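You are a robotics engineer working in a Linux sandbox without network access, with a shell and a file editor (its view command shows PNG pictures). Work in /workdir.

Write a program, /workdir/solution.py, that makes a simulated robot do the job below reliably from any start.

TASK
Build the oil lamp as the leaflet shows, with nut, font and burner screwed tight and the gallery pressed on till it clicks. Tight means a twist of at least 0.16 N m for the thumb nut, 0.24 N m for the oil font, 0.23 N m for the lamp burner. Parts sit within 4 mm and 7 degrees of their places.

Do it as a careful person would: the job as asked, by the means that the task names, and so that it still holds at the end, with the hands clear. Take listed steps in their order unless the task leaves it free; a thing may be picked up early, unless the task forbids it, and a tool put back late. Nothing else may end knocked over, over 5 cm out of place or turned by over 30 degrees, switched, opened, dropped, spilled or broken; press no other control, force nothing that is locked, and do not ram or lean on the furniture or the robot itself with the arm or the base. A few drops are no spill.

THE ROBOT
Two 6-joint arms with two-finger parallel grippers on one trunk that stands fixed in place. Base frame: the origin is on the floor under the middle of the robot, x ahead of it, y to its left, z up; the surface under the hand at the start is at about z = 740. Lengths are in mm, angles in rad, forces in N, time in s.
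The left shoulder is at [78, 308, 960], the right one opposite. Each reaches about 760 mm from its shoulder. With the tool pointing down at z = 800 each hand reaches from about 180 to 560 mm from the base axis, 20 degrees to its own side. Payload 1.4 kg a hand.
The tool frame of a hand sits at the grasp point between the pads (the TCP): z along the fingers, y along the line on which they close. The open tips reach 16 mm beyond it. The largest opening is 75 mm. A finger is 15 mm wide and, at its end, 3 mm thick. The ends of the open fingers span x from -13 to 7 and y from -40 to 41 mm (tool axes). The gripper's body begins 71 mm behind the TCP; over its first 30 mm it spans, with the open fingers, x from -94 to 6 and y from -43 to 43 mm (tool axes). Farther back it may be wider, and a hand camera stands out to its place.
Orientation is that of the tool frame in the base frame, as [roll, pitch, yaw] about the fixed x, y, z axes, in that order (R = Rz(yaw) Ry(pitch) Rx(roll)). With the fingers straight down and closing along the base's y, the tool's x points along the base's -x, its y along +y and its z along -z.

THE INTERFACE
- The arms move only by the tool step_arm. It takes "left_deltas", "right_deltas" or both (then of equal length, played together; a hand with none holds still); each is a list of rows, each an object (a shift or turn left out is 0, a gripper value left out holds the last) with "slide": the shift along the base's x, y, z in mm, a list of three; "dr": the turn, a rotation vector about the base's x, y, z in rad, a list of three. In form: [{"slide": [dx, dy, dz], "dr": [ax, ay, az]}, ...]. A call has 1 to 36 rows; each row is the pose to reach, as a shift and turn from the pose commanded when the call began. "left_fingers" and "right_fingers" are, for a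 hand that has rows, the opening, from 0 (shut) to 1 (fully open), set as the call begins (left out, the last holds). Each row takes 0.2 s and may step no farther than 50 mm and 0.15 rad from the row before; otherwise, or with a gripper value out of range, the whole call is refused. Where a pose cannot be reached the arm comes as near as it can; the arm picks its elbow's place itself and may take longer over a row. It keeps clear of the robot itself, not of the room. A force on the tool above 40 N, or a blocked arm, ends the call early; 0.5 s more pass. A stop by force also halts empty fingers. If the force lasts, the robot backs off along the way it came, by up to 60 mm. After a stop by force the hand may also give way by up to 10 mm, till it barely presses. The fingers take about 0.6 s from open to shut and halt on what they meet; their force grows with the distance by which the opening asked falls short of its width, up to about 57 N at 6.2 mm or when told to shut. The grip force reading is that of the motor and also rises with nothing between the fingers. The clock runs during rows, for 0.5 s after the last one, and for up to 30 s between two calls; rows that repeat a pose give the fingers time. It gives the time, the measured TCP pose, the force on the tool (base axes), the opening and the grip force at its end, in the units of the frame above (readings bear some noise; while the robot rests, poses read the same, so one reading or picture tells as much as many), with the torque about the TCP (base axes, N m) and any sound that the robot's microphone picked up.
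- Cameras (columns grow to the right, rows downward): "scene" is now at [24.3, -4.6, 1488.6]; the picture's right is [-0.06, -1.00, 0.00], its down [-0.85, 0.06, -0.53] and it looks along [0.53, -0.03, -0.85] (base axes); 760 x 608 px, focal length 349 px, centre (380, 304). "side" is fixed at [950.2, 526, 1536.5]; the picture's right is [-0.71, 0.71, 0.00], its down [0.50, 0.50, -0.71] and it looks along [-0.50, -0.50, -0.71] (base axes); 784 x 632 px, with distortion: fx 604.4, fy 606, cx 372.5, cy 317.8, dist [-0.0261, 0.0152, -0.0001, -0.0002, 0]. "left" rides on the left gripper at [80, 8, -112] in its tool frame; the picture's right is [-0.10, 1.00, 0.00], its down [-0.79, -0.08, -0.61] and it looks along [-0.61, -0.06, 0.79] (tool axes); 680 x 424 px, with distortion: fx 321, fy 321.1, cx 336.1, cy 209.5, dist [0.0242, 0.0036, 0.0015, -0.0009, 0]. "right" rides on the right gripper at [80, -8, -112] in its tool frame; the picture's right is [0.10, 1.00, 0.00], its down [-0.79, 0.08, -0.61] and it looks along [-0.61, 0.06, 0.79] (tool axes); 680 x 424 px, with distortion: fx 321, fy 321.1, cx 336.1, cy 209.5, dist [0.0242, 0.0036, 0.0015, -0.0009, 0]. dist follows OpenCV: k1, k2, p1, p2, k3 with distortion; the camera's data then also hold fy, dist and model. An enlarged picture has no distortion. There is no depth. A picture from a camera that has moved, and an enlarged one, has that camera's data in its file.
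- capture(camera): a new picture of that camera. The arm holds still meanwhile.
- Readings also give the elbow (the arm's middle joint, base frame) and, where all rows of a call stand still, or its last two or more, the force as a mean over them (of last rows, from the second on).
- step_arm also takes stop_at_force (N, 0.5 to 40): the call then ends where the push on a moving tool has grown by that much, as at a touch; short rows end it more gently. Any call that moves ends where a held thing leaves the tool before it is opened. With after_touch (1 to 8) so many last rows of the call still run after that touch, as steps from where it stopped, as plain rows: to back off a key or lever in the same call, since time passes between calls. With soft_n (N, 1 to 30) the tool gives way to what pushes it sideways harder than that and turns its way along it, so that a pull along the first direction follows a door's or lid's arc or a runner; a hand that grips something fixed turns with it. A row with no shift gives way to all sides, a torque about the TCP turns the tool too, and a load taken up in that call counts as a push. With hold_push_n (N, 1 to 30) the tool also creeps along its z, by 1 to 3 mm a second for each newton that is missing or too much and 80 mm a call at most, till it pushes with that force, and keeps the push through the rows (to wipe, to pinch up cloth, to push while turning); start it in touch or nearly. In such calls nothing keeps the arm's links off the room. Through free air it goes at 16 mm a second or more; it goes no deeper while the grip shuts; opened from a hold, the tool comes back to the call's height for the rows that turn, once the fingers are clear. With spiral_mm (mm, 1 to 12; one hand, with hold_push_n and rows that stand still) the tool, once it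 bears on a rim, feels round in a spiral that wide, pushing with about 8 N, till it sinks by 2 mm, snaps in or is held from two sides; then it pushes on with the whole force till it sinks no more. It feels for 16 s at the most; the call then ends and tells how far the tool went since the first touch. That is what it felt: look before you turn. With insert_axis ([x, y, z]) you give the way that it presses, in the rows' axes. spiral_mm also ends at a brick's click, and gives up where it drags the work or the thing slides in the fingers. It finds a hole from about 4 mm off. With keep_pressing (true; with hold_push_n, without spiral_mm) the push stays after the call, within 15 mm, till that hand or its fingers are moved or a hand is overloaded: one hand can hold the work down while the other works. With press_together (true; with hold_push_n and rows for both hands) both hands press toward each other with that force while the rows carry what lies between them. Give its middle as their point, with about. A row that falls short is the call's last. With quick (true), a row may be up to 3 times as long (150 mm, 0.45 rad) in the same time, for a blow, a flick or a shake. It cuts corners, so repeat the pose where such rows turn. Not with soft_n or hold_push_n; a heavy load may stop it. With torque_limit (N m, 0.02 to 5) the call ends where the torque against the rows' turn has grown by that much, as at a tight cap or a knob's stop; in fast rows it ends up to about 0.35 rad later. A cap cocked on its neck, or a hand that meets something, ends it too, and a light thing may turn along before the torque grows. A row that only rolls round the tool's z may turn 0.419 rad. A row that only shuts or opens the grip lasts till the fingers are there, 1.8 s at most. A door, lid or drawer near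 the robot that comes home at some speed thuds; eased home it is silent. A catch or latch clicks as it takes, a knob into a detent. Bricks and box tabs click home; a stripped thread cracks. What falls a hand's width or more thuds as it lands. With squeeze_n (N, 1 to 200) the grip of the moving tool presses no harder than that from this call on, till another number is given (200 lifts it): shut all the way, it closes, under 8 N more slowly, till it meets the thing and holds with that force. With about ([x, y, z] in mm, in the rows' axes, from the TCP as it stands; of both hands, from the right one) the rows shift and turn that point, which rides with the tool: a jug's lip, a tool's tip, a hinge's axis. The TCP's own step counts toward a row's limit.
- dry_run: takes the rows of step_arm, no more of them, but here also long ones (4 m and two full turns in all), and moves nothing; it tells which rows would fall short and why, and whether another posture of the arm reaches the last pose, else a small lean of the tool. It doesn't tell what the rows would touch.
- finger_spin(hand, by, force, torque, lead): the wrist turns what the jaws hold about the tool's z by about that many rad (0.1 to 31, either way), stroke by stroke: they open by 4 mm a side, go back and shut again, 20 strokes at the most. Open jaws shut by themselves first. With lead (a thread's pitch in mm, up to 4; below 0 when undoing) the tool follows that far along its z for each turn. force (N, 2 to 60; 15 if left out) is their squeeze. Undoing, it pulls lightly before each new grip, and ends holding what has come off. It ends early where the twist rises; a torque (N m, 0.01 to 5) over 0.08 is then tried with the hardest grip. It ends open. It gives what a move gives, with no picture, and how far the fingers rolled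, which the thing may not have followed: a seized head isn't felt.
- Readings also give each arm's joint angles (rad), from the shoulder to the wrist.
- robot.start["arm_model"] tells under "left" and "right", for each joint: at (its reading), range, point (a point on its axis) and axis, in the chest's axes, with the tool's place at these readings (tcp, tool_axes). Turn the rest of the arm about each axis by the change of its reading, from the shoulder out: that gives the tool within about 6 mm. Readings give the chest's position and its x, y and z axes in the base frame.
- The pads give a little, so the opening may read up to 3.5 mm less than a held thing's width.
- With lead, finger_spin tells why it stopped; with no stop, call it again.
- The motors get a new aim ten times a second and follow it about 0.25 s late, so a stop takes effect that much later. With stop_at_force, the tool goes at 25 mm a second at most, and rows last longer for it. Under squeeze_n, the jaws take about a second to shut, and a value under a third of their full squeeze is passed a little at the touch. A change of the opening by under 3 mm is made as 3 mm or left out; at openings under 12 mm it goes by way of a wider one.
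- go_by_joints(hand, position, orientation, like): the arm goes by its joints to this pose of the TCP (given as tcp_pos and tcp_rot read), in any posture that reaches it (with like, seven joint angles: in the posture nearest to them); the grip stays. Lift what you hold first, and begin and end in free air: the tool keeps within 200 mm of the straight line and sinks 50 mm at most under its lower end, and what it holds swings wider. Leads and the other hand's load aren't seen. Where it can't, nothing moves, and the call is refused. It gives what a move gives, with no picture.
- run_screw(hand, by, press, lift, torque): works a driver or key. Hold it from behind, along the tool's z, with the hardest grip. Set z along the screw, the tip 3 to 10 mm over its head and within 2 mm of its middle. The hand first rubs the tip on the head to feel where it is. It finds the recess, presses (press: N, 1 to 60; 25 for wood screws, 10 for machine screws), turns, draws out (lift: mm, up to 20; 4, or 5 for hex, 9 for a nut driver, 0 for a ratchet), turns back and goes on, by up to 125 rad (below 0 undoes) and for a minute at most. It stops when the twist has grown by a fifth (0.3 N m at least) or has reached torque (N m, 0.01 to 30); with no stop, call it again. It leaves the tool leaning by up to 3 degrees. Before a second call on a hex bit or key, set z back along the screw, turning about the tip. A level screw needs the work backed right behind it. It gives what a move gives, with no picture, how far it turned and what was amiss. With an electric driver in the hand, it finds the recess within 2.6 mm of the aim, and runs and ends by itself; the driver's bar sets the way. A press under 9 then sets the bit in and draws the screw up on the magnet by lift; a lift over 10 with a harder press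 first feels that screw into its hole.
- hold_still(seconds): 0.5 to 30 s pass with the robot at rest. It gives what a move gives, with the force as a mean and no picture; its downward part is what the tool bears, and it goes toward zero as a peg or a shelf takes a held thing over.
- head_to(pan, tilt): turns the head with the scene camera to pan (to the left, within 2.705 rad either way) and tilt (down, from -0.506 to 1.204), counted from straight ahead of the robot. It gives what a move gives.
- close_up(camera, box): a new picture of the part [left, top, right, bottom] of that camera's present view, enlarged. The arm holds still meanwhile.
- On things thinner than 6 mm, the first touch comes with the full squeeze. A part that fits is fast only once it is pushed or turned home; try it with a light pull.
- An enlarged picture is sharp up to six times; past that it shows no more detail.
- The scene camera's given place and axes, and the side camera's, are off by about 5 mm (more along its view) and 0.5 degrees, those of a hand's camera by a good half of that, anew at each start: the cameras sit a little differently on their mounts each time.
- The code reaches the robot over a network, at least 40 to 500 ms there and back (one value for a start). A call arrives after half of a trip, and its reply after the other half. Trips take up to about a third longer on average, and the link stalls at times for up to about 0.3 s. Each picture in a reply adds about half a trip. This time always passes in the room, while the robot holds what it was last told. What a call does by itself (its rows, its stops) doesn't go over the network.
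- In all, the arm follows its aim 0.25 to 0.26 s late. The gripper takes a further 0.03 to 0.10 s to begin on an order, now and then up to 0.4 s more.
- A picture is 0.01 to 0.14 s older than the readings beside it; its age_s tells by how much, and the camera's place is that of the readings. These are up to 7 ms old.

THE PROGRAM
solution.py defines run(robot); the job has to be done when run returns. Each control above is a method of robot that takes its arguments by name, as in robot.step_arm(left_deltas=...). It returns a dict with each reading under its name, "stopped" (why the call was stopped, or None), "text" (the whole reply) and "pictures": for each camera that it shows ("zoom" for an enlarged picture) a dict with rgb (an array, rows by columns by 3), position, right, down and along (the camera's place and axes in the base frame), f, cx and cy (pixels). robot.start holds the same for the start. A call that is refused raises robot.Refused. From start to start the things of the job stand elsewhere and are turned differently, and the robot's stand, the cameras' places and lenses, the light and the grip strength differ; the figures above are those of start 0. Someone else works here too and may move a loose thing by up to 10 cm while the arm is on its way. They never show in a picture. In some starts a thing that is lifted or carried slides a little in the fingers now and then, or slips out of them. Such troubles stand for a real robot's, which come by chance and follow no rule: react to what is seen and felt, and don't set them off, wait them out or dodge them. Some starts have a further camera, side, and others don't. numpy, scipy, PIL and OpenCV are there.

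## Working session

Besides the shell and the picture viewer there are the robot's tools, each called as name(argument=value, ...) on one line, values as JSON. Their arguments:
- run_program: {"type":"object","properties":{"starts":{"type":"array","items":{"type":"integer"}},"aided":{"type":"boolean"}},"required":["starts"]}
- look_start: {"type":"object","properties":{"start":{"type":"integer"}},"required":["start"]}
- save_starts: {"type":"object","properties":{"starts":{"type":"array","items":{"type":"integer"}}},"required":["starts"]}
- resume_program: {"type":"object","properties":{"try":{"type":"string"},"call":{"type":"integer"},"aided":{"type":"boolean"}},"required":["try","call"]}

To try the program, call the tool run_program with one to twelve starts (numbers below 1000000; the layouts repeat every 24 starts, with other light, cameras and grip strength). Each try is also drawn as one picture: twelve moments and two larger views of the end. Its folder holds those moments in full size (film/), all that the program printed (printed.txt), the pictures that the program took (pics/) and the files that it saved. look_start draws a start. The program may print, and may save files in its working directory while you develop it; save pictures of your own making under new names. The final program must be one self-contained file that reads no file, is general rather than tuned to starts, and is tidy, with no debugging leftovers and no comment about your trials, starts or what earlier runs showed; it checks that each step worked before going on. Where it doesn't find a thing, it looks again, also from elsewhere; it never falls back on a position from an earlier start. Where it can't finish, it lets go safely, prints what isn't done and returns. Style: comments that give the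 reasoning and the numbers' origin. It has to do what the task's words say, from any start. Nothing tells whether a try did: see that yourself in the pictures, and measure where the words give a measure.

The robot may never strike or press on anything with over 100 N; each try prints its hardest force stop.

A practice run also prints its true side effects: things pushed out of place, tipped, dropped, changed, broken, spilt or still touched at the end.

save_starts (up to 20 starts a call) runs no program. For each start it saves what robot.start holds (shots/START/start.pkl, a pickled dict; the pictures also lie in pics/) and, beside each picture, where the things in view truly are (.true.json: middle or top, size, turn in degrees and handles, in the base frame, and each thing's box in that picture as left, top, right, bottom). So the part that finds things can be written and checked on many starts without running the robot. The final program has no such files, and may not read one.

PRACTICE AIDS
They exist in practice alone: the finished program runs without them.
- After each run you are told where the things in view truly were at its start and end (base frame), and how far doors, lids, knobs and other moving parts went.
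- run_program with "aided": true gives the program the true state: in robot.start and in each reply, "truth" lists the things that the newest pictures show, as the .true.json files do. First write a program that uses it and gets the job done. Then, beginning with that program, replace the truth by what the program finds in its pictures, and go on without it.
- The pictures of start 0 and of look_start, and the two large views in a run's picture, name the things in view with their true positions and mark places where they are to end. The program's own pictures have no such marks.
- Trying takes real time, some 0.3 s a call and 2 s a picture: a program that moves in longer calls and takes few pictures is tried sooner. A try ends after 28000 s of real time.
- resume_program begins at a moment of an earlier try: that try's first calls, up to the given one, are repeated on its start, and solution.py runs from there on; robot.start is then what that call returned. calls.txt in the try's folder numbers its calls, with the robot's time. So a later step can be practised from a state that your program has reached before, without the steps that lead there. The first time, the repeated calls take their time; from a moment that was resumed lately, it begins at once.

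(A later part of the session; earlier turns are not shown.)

```bash
cd /workdir; cat src/1_geometry.py src/2_shapes.py
```

```text
"""Builds the oil lamp of the leaflet with the two-armed robot.

The arms are soft and their readings are off by degrees, while the parts fit to a millimetre or
two. So all is done by sight: the outline of each part is matched to the edges in the pictures,
and one Kalman filter keeps the poses of the things together with the errors of the arms and
cameras. One hand works, the other watches from the side.

The base is first set down midway before the robot, where both arms can reach the top of the
finished lamp. Then each part is fetched, put on, screwed or pressed, and checked. Whatever is
not where it should be is looked for again, and stood upright if it has fallen.

Units are mm, rad, N and N m; a pose is a 4 x 4 matrix.
"""
from functools import cached_property

import cv2
import numpy as np
from scipy.spatial import ConvexHull
from scipy.spatial.distance import cdist
from scipy.spatial.transform import Rotation

DEG = np.pi / 180
TABLE = 740.0
SIDE = {'left': 1, 'right': -1}
OTHER = {'left': 'right', 'right': 'left'}
EYE = np.eye(4)


class Trouble(Exception):
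    """A step did not go as planned; the robot has to look again before it goes on."""


# ---------------------------------------------------------------------------- geometry

def rot(vector):
    return cv2.Rodrigues(np.array(vector, float))[0]


def rotvec(R):
    return Rotation.from_matrix(R).as_rotvec()


def rx(a):
    return rot([a, 0, 0])


def ry(a):
    return rot([0, a, 0])


def rz(a):
    return rot([0, 0, a])


def pose(R, p=0):
    T = np.eye(4)
    T[:3, :3], T[:3, 3] = R, p
    return T


def shift(p):
    return pose(EYE[:3, :3], p)


def up(dz):
    return shift([0, 0, dz])


def inv(T):
    return pose(T[:3, :3].T, -T[:3, :3].T @ T[:3, 3])


def apply(T, points):
    return np.asarray(points) @ T[:3, :3].T + T[:3, 3]


def norm(v):
    return np.linalg.norm(v, axis=-1)


def unit(v):
    return v / np.maximum(norm(v), 1e-9)[..., None]


def step_of(x):
    """The pose of a small step x = [turn, shift]."""
    return pose(rot(x[:3]), x[3:])


def nudge(T, x):
    """T turned about its own origin and shifted, both in the outer axes."""
    return pose(rot(x[:3]) @ T[:3, :3], T[:3, 3] + x[3:])


def difference(T, T0):
    """The nudge that takes T0 to T."""
    return np.r_[rotvec(T[:3, :3] @ T0[:3, :3].T), T[:3, 3] - T0[:3, 3]]


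def twists(p, R=EYE[:3, :3]):
    """As columns, the spatial twists of turning about p and of shifting, along the axes R."""
    B = np.zeros((6, 6))
    B[:3, :3] = B[3:, 3:] = R
    B[3:, :3] = np.cross(p, R.T).T
    return B


def yaw_of(T):
    return np.arctan2(T[1, 0], T[0, 0])


def tilt_of(T):
    return np.arccos(np.clip(T[2, 2], -1, 1))


def level(T):
    """T stood upright, with its turn about the vertical kept."""
    return pose(rz(np.arctan2(T[1, 0] - T[0, 1], T[0, 0] + T[1, 1])), T[:3, 3])


def grid(xs, ys):
    return np.stack(np.meshgrid(xs, ys, indexing='ij'), -1).reshape(-1, 2)


# ---------------------------------------------------------------------------- the arms' build

# Link lengths and joint ranges as in robot.start['arm_model'], without its idle third joint.
UPPER_ARM, FOREARM, CRANK, WRIST_LINK = 264.0, np.hypot(245, 60), np.arctan2(60, 245), 74.0
WRIST = np.array([-44.0, 0, -166.3])
LOWEST = np.array([-2.58, -1.536, CRANK + 0.12, -1.536, -1.536, -2.059])
HIGHEST = np.array([2.58, 2.059, 3.054, 1.536, 1.536, 2.059])
# N m per rad, measured as the joints' lag behind their command under known loads.
STIFFNESS = np.array([80.0, 80, 80, 10, 10, 10])


def shoulder(hand):
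    return np.array([60.0, 300 * SIDE[hand], 960])


def linkage(hand, q):
    """The tool's pose, and a point on each joint's axis with that axis."""
    Z = rz(q[0])
    p0 = shoulder(hand)
    p1 = p0 + 20 * Z[:, 0]
    p2 = p1 + Z @ [UPPER_ARM * np.sin(q[1]), 0, UPPER_ARM * np.cos(q[1])]
    p3 = p2 + Z @ [FOREARM * np.sin(q[1] + q[2] - CRANK), 0, FOREARM * np.cos(q[1] + q[2] - CRANK)]
    R3 = Z @ ry(q[1] + q[2] + q[3])
    p4 = p3 + WRIST_LINK * R3[:, 2]
    R = R3 @ rx(q[4]) @ rz(q[5])
    axes = np.array([Z[:, 2], Z[:, 1], Z[:, 1], Z[:, 1], R3[:, 0], R[:, 2]])
    return pose(R, p4 - R @ WRIST), np.array([p0, p1, p2, p3, p4, p4]), axes


def forward(hand, q):
    return linkage(hand, q)[0]


def inverse(hand, T):
    """The joint angles of a tool pose, elbow up; None if it is too far."""
    w = T[:3, 3] + T[:3, :3] @ WRIST - shoulder(hand)
    pan = np.arctan2(w[1], w[0])
    M = rz(-pan) @ T[:3, :3]
    pitch = np.arctan2(M[0, 2], M[2, 2]) % (2 * np.pi)
    out = np.hypot(w[0], w[1]) - 20 - WRIST_LINK * np.sin(pitch)
    high = w[2] - WRIST_LINK * np.cos(pitch)
    c = (out ** 2 + high ** 2 - UPPER_ARM ** 2 - FOREARM ** 2) / (2 * UPPER_ARM * FOREARM)
    if abs(c) > 1:
        return None
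    bend = np.arccos(c)
    lift = np.arctan2(out, high) - np.arctan2(FOREARM * np.sin(bend), UPPER_ARM + FOREARM * c)
    return np.array([pan, lift, bend + CRANK, pitch - lift - bend - CRANK,
                     np.arcsin(min(1, max(-1, -M[1, 2]))), np.arctan2(M[1, 0], M[1, 1])])


def in_range(q, margin=0.05):
    return q is not None and bool((q > LOWEST + margin).all() and (q < HIGHEST - margin).all())


def joint_torques(hand, q, force, point):
    """What a force on a point of the tool does to each joint."""
    T, P, A = linkage(hand, q)
    return np.cross(A, apply(T, point) - P) @ force / 1000


def weight_torques(T, P, A):
    """The same for the arm's own weight; rough masses do, as their effect is calibrated."""
    middles = np.vstack([P[0], (P[1:4] + P[2:5]) / 2, P[4], apply(T, [-30, 0, -110])])
    kg = np.array([0, 1.2, 0.9, 0.45, 0.4, 0.8])
    moments = np.array([kg[j:] @ (middles[j:] - P[j]) for j in range(6)])
    return (np.cross(moments, [0, 0, -9.81e-3]) * A).sum(1)


def heading(hand, point):
    d = point[:2] - shoulder(hand)[:2]
    return np.arctan2(d[1], d[0])


def distance(hand, point):
    return norm(point[..., :2] - shoulder(hand)[:2])


def lean(azimuth, tilt):
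    """The fingers pointing down, tilted toward an azimuth, and closing on a level line."""
    return rz(azimuth) @ ry(np.pi - tilt)


def azimuth_of(tool):
    return np.arctan2(-tool[0, 1], tool[1, 1])


# ---------------------------------------------------------------------------- shapes

class Turned:
    """A body of revolution. Its profile runs counter-clockwise in (r, z); a third number marks
    a corner that is rounded and shows no line."""

    core = np.zeros(3)

    def __init__(self, profile):
        self.p = np.array([v[:2] for v in profile], float)
        self.sharp = np.array([len(v) == 2 for v in profile])
        self.d = np.roll(self.p, -1, 0) - self.p
        self.n = unit(np.c_[self.d[:, 1], -self.d[:, 0]])
        self.corner_n = unit(self.n + np.roll(self.n, 1, 0))
        self.faces = np.flatnonzero(2 * self.p[:, 0] + self.d[:, 0] > 0)
        self.centre = np.array([0, 0, (self.p[:, 1].max() + self.p[:, 1].min()) / 2])
        self.reach = norm(self.p - self.centre[1:]).max()
        self.points = self.swing(self.p, np.arange(4)[:, None] * np.pi / 2).reshape(-1, 3)

    @staticmethod
    def swing(flat, angle):
        """Profile points or normals, turned about the axis."""
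        return np.stack(np.broadcast_arrays(flat[..., 0] * np.cos(angle), flat[..., 0] * np.sin(angle),
                                            flat[..., 1]), -1)

    def along(self, i, spacing):
        count = max(1, round(norm(self.d[i]) / spacing))
        return self.p[i] + (np.arange(count)[:, None] + 0.5) / count * self.d[i]

    def edges(self, eye, spacing):
        """Points of the lines that show from the eye, with their tangents and surface normals."""
        out = []
        rho, azimuth = np.hypot(eye[0], eye[1]), np.arctan2(eye[1], eye[0])
        for i, (r, z) in enumerate(self.p):
            if r > 0:
                count = max(12, int(2 * np.pi * r / spacing))
                a = (np.arange(count) + 0.5) * 2 * np.pi / count
                toward = np.c_[rho * np.cos(a) - r, np.full(count, eye[2] - z)]
                before, after = toward @ self.n[i - 1] > 0, toward @ self.n[i] > 0
                a = azimuth + a[before | after if self.sharp[i] else before != after]
                out.append((self.swing(self.p[i], a), self.swing(EYE[0, :2], a + np.pi / 2),
                            self.swing(self.corner_n[i], a)))
            nr, nz = self.n[i]
            grazing = nr * r - nz * (eye[2] - z)
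            if i in self.faces and abs(grazing) < abs(nr) * rho:
                points = self.along(i, spacing)
                for sign in (1, -1):
                    a = np.full(len(points), azimuth + sign * np.arccos(grazing / (nr * rho)))
                    out.append((self.swing(points, a), self.swing(unit(self.d[i]), a),
                                self.swing(self.n[i], a)))
        return [np.vstack(column) for column in zip(*out)]

    def hides(self, X, eye):
        """Which of the sight lines from the points X to the eye cut one of its cones."""
        D = eye - X
        p, d, n = self.p[self.faces], self.d[self.faces], self.n[self.faces]
        A, B, C = [(u[:, :2] * v[:, :2]).sum(1)[:, None] for u, v in ((D, D), (X, D), (X, X))]
        e, g, m = (n * p).sum(1) - n[:, 1] * X[:, 2:], -n[:, 1] * D[:, 2:], n[:, 0] ** 2
        a, b, c = m * A - g * g, m * B - e * g, m * C - e * e
        square = np.where(m < 1e-9, 0, b * b - a * c)
        hit = np.zeros(len(X), bool)
        for sign in (1, -1):
            t = (sign * np.sqrt(np.abs(square)) - b) / np.where(np.abs(a) < 1e-9, 1e-9, a)
            r = np.sqrt(np.abs(A * t * t + 2 * B * t + C)) - p[:, 0]
            z = X[:, 2:] + t * D[:, 2:] - p[:, 1]
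            share = (r * d[:, 0] + z * d[:, 1]) / (d * d).sum(1)
            hit |= ((square >= 0) & (t > 0) & (t < 1) & (share >= 0) & (share <= 1)
                    & (np.abs(r * n[:, 0] + z * n[:, 1]) < 0.05)).any(1)
        return hit

    def skin(self, spacing):
        """Points all over the surface, with their normals."""
        out = []
        for i in self.faces:
            for point in self.along(i, spacing):
                a = np.linspace(0, 2 * np.pi, max(4, int(2 * np.pi * point[0] / spacing)), False)
                out.append(np.c_[self.swing(point, a + i), self.swing(self.n[i], a + i)])
        return np.vstack(out)

    def distances(self):
        """The distance to it over (r, z) in half millimetres; z begins 80 mm below its foot."""
        outside = np.ones((680, 300), np.uint8)
        cv2.fillPoly(outside, [np.round((self.p + [0, 80]) * 32).astype(np.int32)], 0, shift=4)
        return cv2.distanceTransform(outside, cv2.DIST_L2, cv2.DIST_MASK_PRECISE) / 2


class Convex:
    """The convex body round some points."""

    def __init__(self, points):
        self.points = np.array(points, float)
        self.planes = ConvexHull(self.points).equations
        self.centre = (self.points.min(0) + self.points.max(0)) / 2
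        self.reach = norm(self.points - self.centre).max()

    def hides(self, X, eye):
        height = X @ self.planes[:, :3].T + self.planes[:, 3]
        rate = (eye - X) @ self.planes[:, :3].T
        t = -height / np.where(np.abs(rate) < 1e-9, 1e-9, rate)
        return np.where(rate < 0, t, 0).max(1).clip(0) < np.where(rate > 0, t, 1).min(1).clip(None, 1)


class Box(Convex):
    """A box round the origin; core holds its half sides."""

    def __init__(self, *sides):
        self.core = np.array(sides) / 2
        super().__init__((np.array(list(np.ndindex(2, 2, 2))) * 2 - 1) * self.core)

    def along(self, k, spacing):
        count = max(1, round(2 * self.core[k] / spacing))
        return ((np.arange(count) + 0.5) * 2 / count - 1) * self.core[k]

    def edges(self, eye, spacing):
        out = []
        for k in range(3):
            axis, run = EYE[k, :3], self.along(k, spacing)[:, None]
            for corner in self.points[self.points[:, k] > 0] * (1 - axis):
                out.append((corner + run * axis, 0 * run + axis, 0 * run + unit(np.sign(corner))))
        return [np.vstack(column) for column in zip(*out)]

    def skin(self, spacing):
        out = []
        for k in range(3):
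            face = np.insert(grid(*[self.along(j, spacing) for j in range(3) if j != k]), k, 0, 1)
            out += [np.c_[face + side * self.core, 0 * face + side] for side in (EYE[k, :3], -EYE[k, :3])]
        return np.vstack(out)


def turned(*profile):
    return Turned(profile), EYE


def slab(depth, width, height, T=EYE):
    return Box(depth, width, height), T @ up(height / 2)


def bar(start, end, radius, azimuth=0.0):
    """A round bar between two points (r, z) of the half plane at an azimuth."""
    d = np.subtract(end, start)
    shape = Turned([(0, 0), (radius, 0), (radius, norm(d)), (0, norm(d))])
    return shape, pose(rz(azimuth)) @ pose(ry(np.arctan2(*d)), [start[0], 0, start[1]])


class Grip:
    """Where the pads close: at a height on the part, over a width, so deep along the tool's z,
    and on its axis or on a wall that far out."""

    def __init__(self, height, width, depth, out=0.0):
        self.height, self.width, self.out = height, width, out
        self.point = np.array([1.0, 0, depth])      # the pads' middle lies at x = 1
        self.opening = min(75, width + 16)

    def tool(self, T, azimuth, tilt):
        """The tool's pose that takes a part at T."""
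        R = lean(azimuth, tilt)
        return pose(R, apply(T, [0, 0, self.height]) + self.out * R[:, 1] - R @ self.point)


class Part:
    """A thing's shape and how to handle it. Its frame has z along its axis, from its foot.

    seat is the height of its foot over the table in the finished lamp, mouth the height at
    which it begins to go on. period is the turn after which it looks the same, 0 if it is round.
    """

    def __init__(self, pieces, colours, grips=(), seat=0.0, mouth=168.0, kg=0.0, squeeze=200,
                 period=0.0, reversible=False):
        self.pieces, self.colours, self.grips = pieces, colours.split(), grips
        self.seat, self.mouth, self.kg, self.squeeze = seat, mouth, kg, squeeze
        self.period, self.reversible = period, reversible
        self.body = [(shape, P) for shape, P in pieces if P[2, 2] > 0.8]
        self.trim = [(shape, P) for shape, P in pieces if P[2, 2] <= 0.8]       # spokes, knob
        corners = np.vstack([apply(P, shape.points) for shape, P in pieces])
        self.height, self.radius = corners[:, 2].max(), norm(corners[:, :2]).max()
        self.middle = np.array([0, 0, self.height / 2])
        self.reach = norm(corners - self.middle).max()
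        self.spacing = np.clip(self.reach / 6, 3, 10)
        self.skin = self.surface(self.spacing)
        # The centre of mass, as an integral over the surface (Gauss), and its height over the
        # table for each degree of tilt: the part comes to rest in the dips of that curve.
        z, nz = self.surface(self.spacing / 3)[:, [2, 5]].T
        self.mass_centre = np.array([0, 0, (z * z * nz).sum() / (2 * z * nz).sum()])
        rim = np.vstack([apply(P, shape.points) for shape, P in self.body]) - self.mass_centre
        tilts = np.arange(181)[:, None] * DEG
        self.rise = (norm(rim[:, :2]) * np.sin(tilts) - rim[:, 2] * np.cos(tilts)).max(1)

    def surface(self, spacing):
        skins = [(shape.skin(spacing), P) for shape, P in self.pieces]
        return np.vstack([np.c_[apply(P, s[:, :3]), s[:, 3:] @ P[:3, :3].T] for s, P in skins])

    def resting_tilt(self, tilt):
        """The tilt at which it comes to rest when it is let go at a tilt."""
        k = round(tilt / DEG)
        while True:
            lower = min(range(max(0, k - 2), min(181, k + 3)), key=lambda j: self.rise[j])
            if self.rise[lower] >= self.rise[k]:
                return k * DEG
            k = lower

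    def lying(self, R, xy=(0, 0), floor=TABLE):
        """Its pose when it is turned by R and touches the floor, its centre of mass over xy."""
        height = np.interp(tilt_of(R) / DEG, np.arange(181), self.rise)
        return pose(R, np.r_[xy, floor + height] - R @ self.mass_centre)


def wall_grips(height, thickness, depth, radius):
    return [Grip(height, thickness, depth, side * radius) for side in (1, -1)]


# The profiles were measured in close pictures from several sides, the seats and mouths on the
# built lamp, the weights from the arm's sag. The parts stand in the leaflet's order. Low parts
# are held by the fingers' last 6 mm, to keep the tips off what lies below.
PARTS = {
    'base': Part([slab(130, 130, 20), turned((0, 20), (4, 20), (4, 165), (2, 168), (0, 168))],
                 'green brass', [Grip(135, 8, 0)], kg=0.75, period=np.pi / 2),
    'dome': Part([turned((4.5, 0), (28, 0), (28, 8.8), (20.2, 16), (11, 19.5, 0), (4.5, 20))],
                 'brass', [Grip(7.5, 56, 10.5)], seat=20, squeeze=30),
    'black ring': Part([turned((4.5, 0), (10, 0, 0), (17, 2), (17, 12), (10, 14, 0), (4.5, 14))],
                       'dark', [Grip(7, 34, 10.5)], seat=40, squeeze=30, reversible=True),
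    'stem': Part([turned((4.5, 0), (13.4, 0), (19.9, 7.1, 0), (19.9, 17.8, 0), (11.5, 32.2, 0),
                         (13.1, 38), (4.5, 38))],
                 'pale', [Grip(13, 40, 7)], seat=54, squeeze=30),
    'brass ring': Part([turned((4.5, 0), (8, 0, 0), (14, 2), (14, 10), (8, 12, 0), (4.5, 12))],
                       'brass', [Grip(7, 28, 10.5)], seat=92, squeeze=30, reversible=True),
    'bead': Part([turned((4.5, 0), (12.1, 0), (18.7, 6.2), (18.7, 17.8), (12.1, 24), (4.5, 24))],
                 'green', [Grip(12, 37.4, 8)], seat=104, squeeze=30, reversible=True),
    'cup': Part([turned((4.5, 0), (13, 0), (25, 6.7), (25, 14.1), (4.5, 14.1))],
                'brass', [Grip(10, 50, 10)], seat=128, squeeze=30),
    'nut': Part([turned((4.4, 0), (14, 0), (14, 12), (4.4, 12))],
                'pale blue', [Grip(7.5, 28, 10.5)], seat=143, reversible=True),
    'font': Part([turned((0, 0), (17.3, 0), (17.3, 5), (30.8, 13.2, 0), (33.2, 17.4, 0), (36, 27.4),
                         (33.2, 36.8, 0), (30.6, 42.8, 0), (21.4, 50, 0), (13.5, 50), (13.5, 71),
                         (12.6, 72), (9.4, 72), (9.4, 60), (0, 60))],
                 'pale brass', [Grip(62, 27, 8)], seat=156, kg=0.3),
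    'holder': Part([turned((14.2, 0), (21.2, 0), (21.2, 11.8), (14.2, 11.8)),
                    turned((52.2, 15.2), (62.8, 15.2), (62.8, 25.7), (61.1, 25.7), (58.8, 17.7),
                           (52.2, 17.7))]
                   + [bar(*ends, 1.5, (45 + 90 * k) * DEG) for k in range(4)
                      for ends in (((21, 6), (39, 6)), ((39, 6), (53, 15)))],
                   'brass', [Grip(8, 42.4, 10.5)] + wall_grips(22.5, 3, 12.5, 61.5),
                   seat=206, mouth=228, period=np.pi / 2),
    'burner': Part([turned((0, 0), (19.7, 0), (19.7, 16.2), (6, 16.2), (6, 39), (5.3, 41.5),
                           (4.1, 41.5), (4.1, 20), (0, 20)),
                    bar((19.7, 10), (29.5, 10), 1.3), bar((29.5, 10), (32.3, 10), 5.2)],
                   'brass', [Grip(10, 39.4, 9)], seat=218, mouth=228, period=2 * np.pi),
    'wick': Part([turned((6.5, 0), (9.1, 0), (9.1, 24), (6.5, 24))],
                 'pale', [Grip(16, 18.2, 9)], seat=234, mouth=259.5, squeeze=8, reversible=True),
    'gallery': Part([turned((10, 0), (24.2, 0), (24.2, 22), (22.6, 22), (22.6, 8), (10, 8))],
                    'copper', [Grip(14, 48.4, 8)], seat=234, mouth=258, squeeze=30),
    'spreader': Part([turned((0, 0), (2.7, 0), (2.7, 13.3), (7, 13.3), (7, 25.5), (9.1, 25.5),
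                             (9.1, 27.5), (0, 27.5))],
                     'pale blue', [Grip(25, 18.2, 9)], seat=245, mouth=259.5, squeeze=15),
    'chimney': Part([turned((17.7, 0), (19.7, 0), (19.7, 14, 0), (22.5, 26, 0), (22.5, 34.5, 0),
                            (15.9, 57, 0), (15.9, 112.2), (13.8, 112.2), (13.8, 57, 0), (17.7, 14, 0))],
                    'pale blue', [Grip(90, 31.8, 0)], seat=242, mouth=256, squeeze=30),
    'shade': Part([turned((54, 0), (57.2, 0), (57.2, 11.3), (52.4, 32.1, 0), (41.2, 51.3, 0),
                          (29.1, 61), (29.1, 76), (25.9, 76), (25.9, 58), (54, 11.3, 0))],
                  'pale', [Grip(69, 58.2, 9)] + wall_grips(6, 3.2, 9, 55.6), seat=224, mouth=231.7),
    'crown': Part([turned((22.1, 0), (24.5, 0), (24.5, 7), (29.8, 7), (29.8, 19), (27.3, 19))],
                  'brass', [Grip(14.5, 59.6, 10.5)], seat=293, mouth=300, squeeze=30),
    'block': Part([slab(50, 50, 20)], 'wood', period=np.pi / 2),
    'leaflet': Part([slab(4, 428, 302, pose(ry(33 * DEG)))], 'pale', period=2 * np.pi),
}
ORDER = [name for name, part in PARTS.items() if part.seat]

# The gripper, from the task's figures and its own camera's pictures: (z, thickness, back edge)
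# along a finger, whose front edge runs at x = 7.
FINGER_SECTIONS = np.array([(-62, 25, -62), (-18, 11, -30), (16, 3.5, -5)])
FINGER = Convex([(x, y, z) for z, thick, back in FINGER_SECTIONS for x in (7, back) for y in (0, thick)])
PALM = Convex([(x, y, z) for x in (-94, 6) for y in (-43, 43) for z in (-62, -88)])
MOTOR = Turned([(0, 0), (29, 0), (29, 100), (0, 100)])


def hand_pieces(width):
    return [(FINGER, shift([0, width / 2, 0])), (PALM, EYE), (MOTOR, shift([-44, 0, -190])),
            (FINGER, shift([0, -width / 2, 0]) @ np.diag([1.0, -1, 1, 1]))]
```

```bash
cd /workdir; cat src/3_vision.py src/4_world.py
```

```text
# ---------------------------------------------------------------------------- pictures

class View:
    """One picture, free of distortion, with the pose that the robot states for its camera."""

    def __init__(self, camera, picture):
        self.camera = camera
        axes = np.array([picture['right'], picture['down'], picture['along']]).T
        self.stated = pose(Rotation.from_matrix(axes).as_matrix(), picture['position'])
        self.f = np.array([picture['f'], picture.get('fy', picture['f'])])
        self.c = np.array([picture['cx'], picture['cy']]) - 0.5     # pixel 0 spans 0 to 1
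        self.rgb = np.ascontiguousarray(picture['rgb'])
        if 'dist' in picture:
            K = np.array([[self.f[0], 0, self.c[0]], [0, self.f[1], self.c[1]], [0, 0, 1]])
            self.rgb = cv2.undistort(self.rgb, K, np.array(picture['dist'], float))
        self.size = np.array(self.rgb.shape[1::-1])

    def project(self, X):
        return X[..., :2] / np.maximum(X[..., 2:], 1) * self.f + self.c

    def inside(self, X, border=4):
        uv = self.project(X)
        return (X[..., 2] > 20) & ((uv > border) & (uv < self.size - 1 - border)).all(-1)

    def sample(self, image, X):
        u, v = np.round(self.project(X)).astype(int).clip(0, self.size - 1).T
        return image[v, u]

    @cached_property
    def gradient(self):
        """Of the logarithm, so that shade doesn't weaken an edge, in units of the grain."""
        image = cv2.GaussianBlur(np.log(self.rgb.astype(np.float32) + 40), (0, 0), 0.9)
        gx, gy = cv2.Sobel(image, -1, 1, 0, scale=1 / 8), cv2.Sobel(image, -1, 0, 1, scale=1 / 8)
        grain = max(float(np.median(norm(gx[::3, ::3]))), 0.002)
        return gx / grain, gy / grain

    @cached_property
    def edge_maps(self):
        """For 12 directions, how surely an edge faces that way, from 0 to 1, a little spread."""
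        gx, gy = self.gradient
        xx, xy, yy = (gx * gx).sum(2), (gx * gy).sum(2), (gy * gy).sum(2)
        maps = []
        for a in np.arange(12) * np.pi / 12:
            c, s = float(np.cos(a)), float(np.sin(a))
            share = (c * c * xx + 2 * c * s * xy + s * s * yy) / (xx + yy + 9)
            maps.append(cv2.GaussianBlur(np.square(np.square(share)), (0, 0), 1.3))
        maps = np.array(maps)
        maps[:, [0, -1]] = maps[:, :, [0, -1]] = 0
        return maps


def unhidden(X, pieces):
    """Which of the points no piece hides; all in the camera's frame."""
    seen = np.ones(len(X), bool)
    for shape, T in pieces:
        centre = apply(T, shape.centre)
        near = seen & (norm(np.cross(unit(X), centre)) < shape.reach)
        if near.any():
            back = inv(T)
            seen[near] = ~shape.hides(apply(back, X[near]), back[:3, 3])
    return seen


def placed(pieces, T):
    return [(shape, T @ P) for shape, P in pieces]


class Outline:
    """The lines of some pieces that a view should show: points X in the camera's frame, and the
    lines' normals in the picture. The thing is at T, and others may hide it."""

    def __init__(self, view, pieces, T, others=(), most=150):
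        self.view, self.T = view, T
        pieces = placed(pieces, T)
        spacing = 4 * max(norm(T[:3, 3]), 60) / view.f[0]      # 4 pixels
        found = []
        for shape, P in pieces:
            X, tangent, normal = shape.edges(inv(P)[:3, 3], spacing)
            found.append((apply(P, X), tangent @ P[:3, :3].T, normal @ P[:3, :3].T))
        X, tangent, normal = [np.vstack(column) for column in zip(*found)]
        keep = np.flatnonzero(view.inside(X))
        keep = keep[::len(keep) // (2 * most) + 1]
        keep = keep[unhidden(X[keep] + 0.15 * normal[keep], pieces + list(others))]
        self.X = X[keep]
        self.uv = view.project(self.X)
        run = unit(view.project(self.X + 0.05 * tangent[keep]) - self.uv)
        self.normal = np.c_[run[:, 1], -run[:, 0]]

    def __len__(self):
        return len(self.X)

    def scan(self, shifts, maps=None):
        """How well the outline lies on edges after each of many shifts in space."""
        maps = self.view.edge_maps if maps is None else maps
        width, height = self.view.size
        X, shifts = self.X.astype(np.float32), shifts.astype(np.float32)
        scale = 1 / np.maximum(X[:, 2] + shifts[:, 2:], 1)
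        u, v = [((X[:, k] + shifts[:, k, None]) * scale * float(self.view.f[k]) + float(self.view.c[k] + 0.5))
                .clip(0, self.view.size[k] - 1).astype(np.int32) for k in (0, 1)]
        facing = np.round(np.arctan2(self.normal[:, 1], self.normal[:, 0]) * 12 / np.pi).astype(int) % 12
        return maps.take((facing * height + v) * width + u).mean(1)

    def slopes(self, X, normal):
        """Pixels along the normals per nudge of the thing."""
        a = normal * self.view.f / X[:, 2:]
        g = np.c_[a, -(a * X[:, :2]).sum(1) / X[:, 2]]
        return np.c_[np.cross(X - self.T[:3, 3], g), g]

    def match(self, tolerance):
        """Pairs each point with the edge across it, within about so many pixels. Gives the share
        of points that have one, and the normal equations of the nudge that lays them on it."""
        tolerance = max(tolerance, 0.12 * self.view.f[0] / norm(self.T[:3, 3]))     # the profiles' error
        reach = np.ceil(2.2 * tolerance) + 1
        offsets = np.arange(-reach, reach + 1)
        at = (self.uv[:, None] + offsets[:, None] * self.normal[:, None]).astype(np.float32)
        gx, gy = [cv2.remap(g, at[..., 0], at[..., 1], cv2.INTER_LINEAR) for g in self.view.gradient]
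        nx, ny = self.normal[:, 0, None, None], self.normal[:, 1, None, None]
        across, askew = norm(gx * nx + gy * ny), norm(gy * nx - gx * ny)[:, 1:-1]
        left, mid, right = across[:, :-2], across[:, 1:-1], across[:, 2:]
        peak = (mid > left) & (mid >= right) & (mid > 2.2) & (askew < 0.45 * mid + 0.7)
        vertex = offsets[1:-1] + 0.5 * (left - right) / np.minimum(left - 2 * mid + right, -1e-6)
        miss = np.where(peak, vertex, 0)
        weight = peak * mid / (mid + 4) * np.exp(-0.5 * (miss / tolerance) ** 2)
        best = np.arange(len(self)), weight.argmax(1)
        miss, weight = miss[best], weight[best]
        # Neighbours err alike, so an outline counts as 60 points at the most.
        A = self.slopes(self.X, self.normal)
        weighted = A.T * weight / (max(0.6, tolerance / 2) ** 2 * max(1, len(self) / 60))
        return (weight > 0.25).mean(), weighted @ A, weighted @ miss


TOLERANCES = (5, 3.5, 2.5, 1.8, 1.3, 1.0)       # pixels, from a rough start to a close fit
FEWEST_POINTS = 14


# ---------------------------------------------------------------------------- what is where

# The errors of an arm, as they showed against things at known places: for each joint an offset,
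# a sag per N m, a backlash and a drift with the posture; then the pose of its foot and of its
# camera. Here are their usual values and their spread from start to start.
OFFSET, SAG, PLAY, DRIFT, FOOT, LENS = [slice(6 * k, 6 * k + 6) for k in range(6)]
DRIFT_SPREAD = np.array([0.05, 0.03, 0.04, 0.06, 0.07, 0.06]) * DEG
ARM_USUAL = np.r_[np.zeros(6), np.array([0, 0.05, 0.05, 0.3, 0.9, 0, 0.11, 0, 0, 0, 0.05, 0.04]) * DEG,
                  np.zeros(7), -0.8 * DEG, np.zeros(10)]
ARM_SPREAD = np.r_[np.array([1.5, 1, 1, 2.5, 2.5, 2.5, 0, 0.03, 0.06, 0.2, 0.5, 0,
                             0.04, 0.02, 0.02, 0.02, 0.04, 0.03]) * DEG, DRIFT_SPREAD,
                   0.5 * DEG, 0.6 * DEG, 0, 10, 10, 4, [0.3 * DEG] * 3, [3] * 3]


class World:
    """An extended Kalman filter over the errors of the arms and cameras and the poses of the
    things. A thing's pose is kept in the frame of what bears it: the table (None), a hand or
    the base. So a held part and the lamp are known to each other far better than to the room."""

    def __init__(self, mounts):
        self.mount = mounts
        self.slot, count = {}, 0
        for key in [*SIDE, 'scene', *PARTS]:
            self.slot[key] = slice(count, count + (36 if key in SIDE else 6))
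            count = self.slot[key].stop
        self.P = np.zeros((count, count))
        self.error = {hand: ARM_USUAL.copy() for hand in SIDE} | {'scene': np.zeros(6)}
        self.local, self.parent = {}, {}
        self.q, self.width = {}, {}
        self.play = {hand: np.zeros(6) for hand in SIDE}
        for hand in SIDE:
            self.widen(hand, ARM_SPREAD)
        self.widen('scene', [0.6 * DEG] * 3 + [7] * 3)

    def widen(self, key, spread):
        self.P[self.slot[key], self.slot[key]] += np.diag(np.square(spread))

    def loosen(self, name, tilt=0.0, turn=0.0, side=0.0, axial=0.0):
        """Allows for a thing having moved, in its own axes."""
        self.widen(name, [tilt, tilt, turn * bool(PARTS[name].period), side, side, axial])

    def forget(self, name):
        self.P[self.slot[name]] = self.P[:, self.slot[name]] = 0
        self.local.pop(name, None)
        self.parent.pop(name, None)

    def put(self, name, T, parent=None, **spread):
        local = inv(self.pose(parent)) @ T
        self.forget(name)
        self.local[name], self.parent[name] = local, parent
        self.loosen(name, **spread)

    def borne_by(self, parent):
        return [name for name in self.local if self.parent[name] == parent]

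    def move_arm(self, hand, q):
        """Takes a new reading: the backlash changes sides, and the drift is drawn anew in part."""
        step = q - self.q.get(hand, q)
        self.q[hand] = q
        self.play[hand] = np.clip(self.play[hand] - step / 0.002, -1, 1)
        kept = np.exp(-np.abs(step) / 0.05 - norm(step) / 0.5)
        self.error[hand][DRIFT] *= kept
        k = self.slot[hand].start + np.arange(36)[DRIFT]
        self.P[k] *= kept[:, None]
        self.P[:, k] *= kept
        self.P[k, k] += (1 - kept ** 2) * DRIFT_SPREAD ** 2

    def load_torques(self, hand, q):
        return sum((joint_torques(hand, q, [0, 0, -9.81 * PARTS[name].kg],
                                  apply(self.local[name], PARTS[name].mass_centre))
                    for name in self.borne_by(hand)), np.zeros(6))

    def foot(self, hand):
        p = shoulder(hand) - [0, 0, 40]
        return shift(p) @ step_of(self.error[hand][FOOT]) @ shift(-p)

    def joint_error(self, hand, q):
        """True less read joint angles, and the torques that bend the arm."""
        e = self.error[hand]
        torques = weight_torques(*linkage(hand, q + e[OFFSET])) + self.load_torques(hand, q)
        return e[OFFSET] + e[SAG] * torques + e[PLAY] * self.play[hand] + e[DRIFT], torques

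    def reading_for(self, hand, T):
        """The joint readings at which the tool truly is at T."""
        q = inverse(hand, inv(self.foot(hand)) @ T)
        if q is None:
            raise Trouble('a pose is out of reach')
        return q - self.joint_error(hand, q - self.error[hand][OFFSET])[0]

    def pose(self, key):
        if key is None:
            return EYE
        if key in SIDE:
            return self.foot(key) @ forward(key, self.q[key] + self.joint_error(key, self.q[key])[0])
        return self.pose(self.parent[key]) @ self.local[key]

    def frame(self, key):
        """A pose, with its twist per unit of each entry of the state."""
        J = np.zeros((6, len(self.P)))
        if key is None:
            return EYE, J
        if key in SIDE:
            error, torques = self.joint_error(key, self.q[key])
            T, points, axes = linkage(key, self.q[key] + error)
            foot = self.foot(key)
            points, axes = apply(foot, points), axes @ foot[:3, :3].T
            S = np.c_[axes, np.cross(points, axes)].T
            J[:, self.slot[key]][:, :30] = np.c_[S, S * torques, S * self.play[key], S,
                                                 twists(points[0] - [0, 0, 40])]
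            return foot @ T, J
        T, J = self.frame(self.parent[key])
        T = T @ self.local[key]
        J[:, self.slot[key]] = twists(T[:3, 3], T[:3, :3])
        return T, J

    def camera(self, camera, stated=None):
        """The same for a camera; the head's stays put, and needs its stated pose."""
        if camera == 'scene':
            T, J = nudge(stated, self.error['scene']), self.frame(None)[1]
            J[:, self.slot['scene']] = twists(T[:3, 3])
            return T, J
        T, J = self.frame(camera)
        T = T @ self.mount[camera] @ step_of(self.error[camera][LENS])
        J[:, self.slot[camera]][:, LENS] = twists(T[:3, 3], T[:3, :3])
        return T, J

    def eye(self, view):
        return self.camera(view.camera, view.stated)[0]

    def screens(self, view):
        """By name, the pieces that can hide something, in the camera's frame."""
        back = inv(self.eye(view))
        out = {hand: placed(hand_pieces(self.width[hand]), back @ self.pose(hand)) for hand in SIDE}
        return out | {name: placed(PARTS[name].pieces, back @ self.pose(name))
                      for name in self.local if name != 'chimney'}

    def outlines(self, view, names, most):
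        """For the things in sight: the outline, and its nudge per unit of the state."""
        C, Jc = self.camera(view.camera, view.stated)
        screens, out = self.screens(view), {}
        owners = np.array([key for key, pieces in screens.items() for _ in pieces])
        pieces = [piece for pieces in screens.values() for piece in pieces]
        centres = np.array([apply(T, shape.centre) for shape, T in pieces])
        spans = np.array([shape.reach for shape, _ in pieces]) / norm(centres)
        spans = np.where(spans < 1, np.arcsin(spans.clip(0, 1)), np.pi)
        for name in names:
            part = PARTS[name]
            T, J = self.frame(name)
            seen = inv(C) @ T
            middle = apply(seen, part.middle)
            if not view.inside(middle, -1.5 * part.reach * view.f[0] / max(middle[2], 20)):
                continue
            apart = np.arccos((unit(centres) @ unit(middle)).clip(-1, 1))
            near = (apart < spans + np.arcsin(min(1, part.reach / norm(middle)))) & (owners != name)
            outline = Outline(view, part.pieces, seen, [pieces[k] for k in np.flatnonzero(near)], most)
            if len(outline) >= FEWEST_POINTS:
                out[name] = outline, np.linalg.solve(twists(T[:3, 3], C[:3, :3]), J - Jc)
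        return out

    def pair_up(self, view, names):
        """Finds each outline roughly, in as wide a window as its uncertainty asks for. Of the
        likely places it takes those that agree best with one error of the camera."""
        found, sure = [], []
        for name, (outline, J) in self.outlines(view, names, 50).items():
            middle = outline.X.mean(0)
            H = outline.slopes(np.array([middle, middle]), np.eye(2)) @ J
            spread = np.sqrt(np.diag(H @ self.P @ H.T).max())
            if spread < 2:
                sure.append(name)
            span = np.arange(0, min(3.2 * spread + 5, 160), 2.0)
            moves = grid(*[np.r_[-span[:0:-1], span]] * 2)
            score = outline.scan(np.c_[moves * middle[2] / view.f, 0 * moves[:, 0]])
            score = (score - min(np.median(score), 0.15)) * min(1, len(outline) / 50) ** 0.5
            square = score.reshape(2 * len(span) - 1, -1).astype(np.float32)
            peaks = np.flatnonzero((square == cv2.dilate(square, np.ones((3, 3)))).ravel()
                                   & (score > max(0.1, score.max() / 2)))
            peaks = peaks[np.argsort(-score[peaks])[:25]]
            if len(peaks):
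                found.append((name, H, moves[peaks], score[peaks], 1.5 + 0.02 * np.ptp(outline.uv, axis=0).max()))
        if not found:
            return sure, []
        found.sort(key=lambda entry: -entry[3][0])
        H = np.vstack([entry[1] for entry in found])
        prior = H @ self.P @ H.T + np.diag(np.repeat([entry[4] for entry in found], 2) ** 2)
        seeds = sorted((-score, i, j) for i, entry in enumerate(found) for j, score in enumerate(entry[3][:3]))
        best = 0, []
        for _, first, choice in seeds[:20]:
            mean, C, total, pairs = np.zeros(len(H)), prior, 0, []
            for i in sorted(range(len(found)), key=lambda i: i != first):
                name, slopes, moves, scores, _ = found[i]
                k = slice(2 * i, 2 * i + 2)
                weight, miss = np.linalg.inv(C[k, k]), moves - mean[k]
                chi = (miss @ weight * miss).sum(1)
                gain = np.where(chi < 16, scores - 0.012 * chi, -1)
                j = choice if i == first else gain.argmax()
                if gain[j] >= 0.1:
                    total += gain[j] ** 2
                    pairs.append((name, slopes / 2, moves[j] / 2))      # good to 2 pixels
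                    K = C[:, k] @ weight
                    mean, C = mean + K @ miss[j], C - K @ C[k]
            if total > best[0]:
                best = total, pairs
        return list(dict.fromkeys([pair[0] for pair in best[1]] + sure)), [pair[1:] for pair in best[1]]

    def observe(self, view, names=None, rough=True):
        """Fits the state to a picture. Gives, for each thing that it saw, the share of its
        outline that lies on edges. Without rough, the outlines must begin nearly in place."""
        names = list(self.local) if names is None else [name for name in names if name in self.local]
        errors, poses = {key: e.copy() for key, e in self.error.items()}, dict(self.local)

        def move_to(x):
            self.error = {key: e + x[self.slot[key]] for key, e in errors.items()}
            self.local = {name: T @ step_of(x[self.slot[name]]) for name, T in poses.items()}

        def solve(rows, x):
            H = np.vstack([row[0] for row in rows])
            miss = np.concatenate([row[1] for row in rows]) + H @ x
            S = H @ self.P @ H.T + np.eye(len(miss))
            K = np.linalg.solve(S, H @ self.P).T
            move_to(K @ miss)
            return K @ miss, K @ H, miss @ np.linalg.solve(S, miss) / len(rows)

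        x = np.zeros(len(self.P))
        if rough:
            names, rows = self.pair_up(view, names)
            if rows:
                x = solve(rows, x)[0]
        for tolerance in TOLERANCES:
            rows, support = [], {}
            for name, (outline, J) in self.outlines(view, names, 150).items():
                share, information, pull = outline.match(tolerance)
                if share > 0.35:
                    # However sharp the fit, the shapes and lenses leave this much doubt.
                    doubt = np.r_[[0.002] * 3, 0.08, 0.08, 0.1 + 0.002 * outline.T[2, 3]]
                    C = np.linalg.inv(information + np.diag([0.1] * 3 + [1e-5] * 3))
                    whiten = np.linalg.inv(np.linalg.cholesky(C + np.diag(doubt ** 2)))
                    rows.append((whiten @ J, whiten @ C @ pull))
                    support[name] = share
            if not rows:
                move_to(0 * x)
                return {}
            x, gain, self.surprise = solve(rows, x)
        self.P = self.P - gain @ self.P
        self.P = (self.P + self.P.T) / 2
        return support
```

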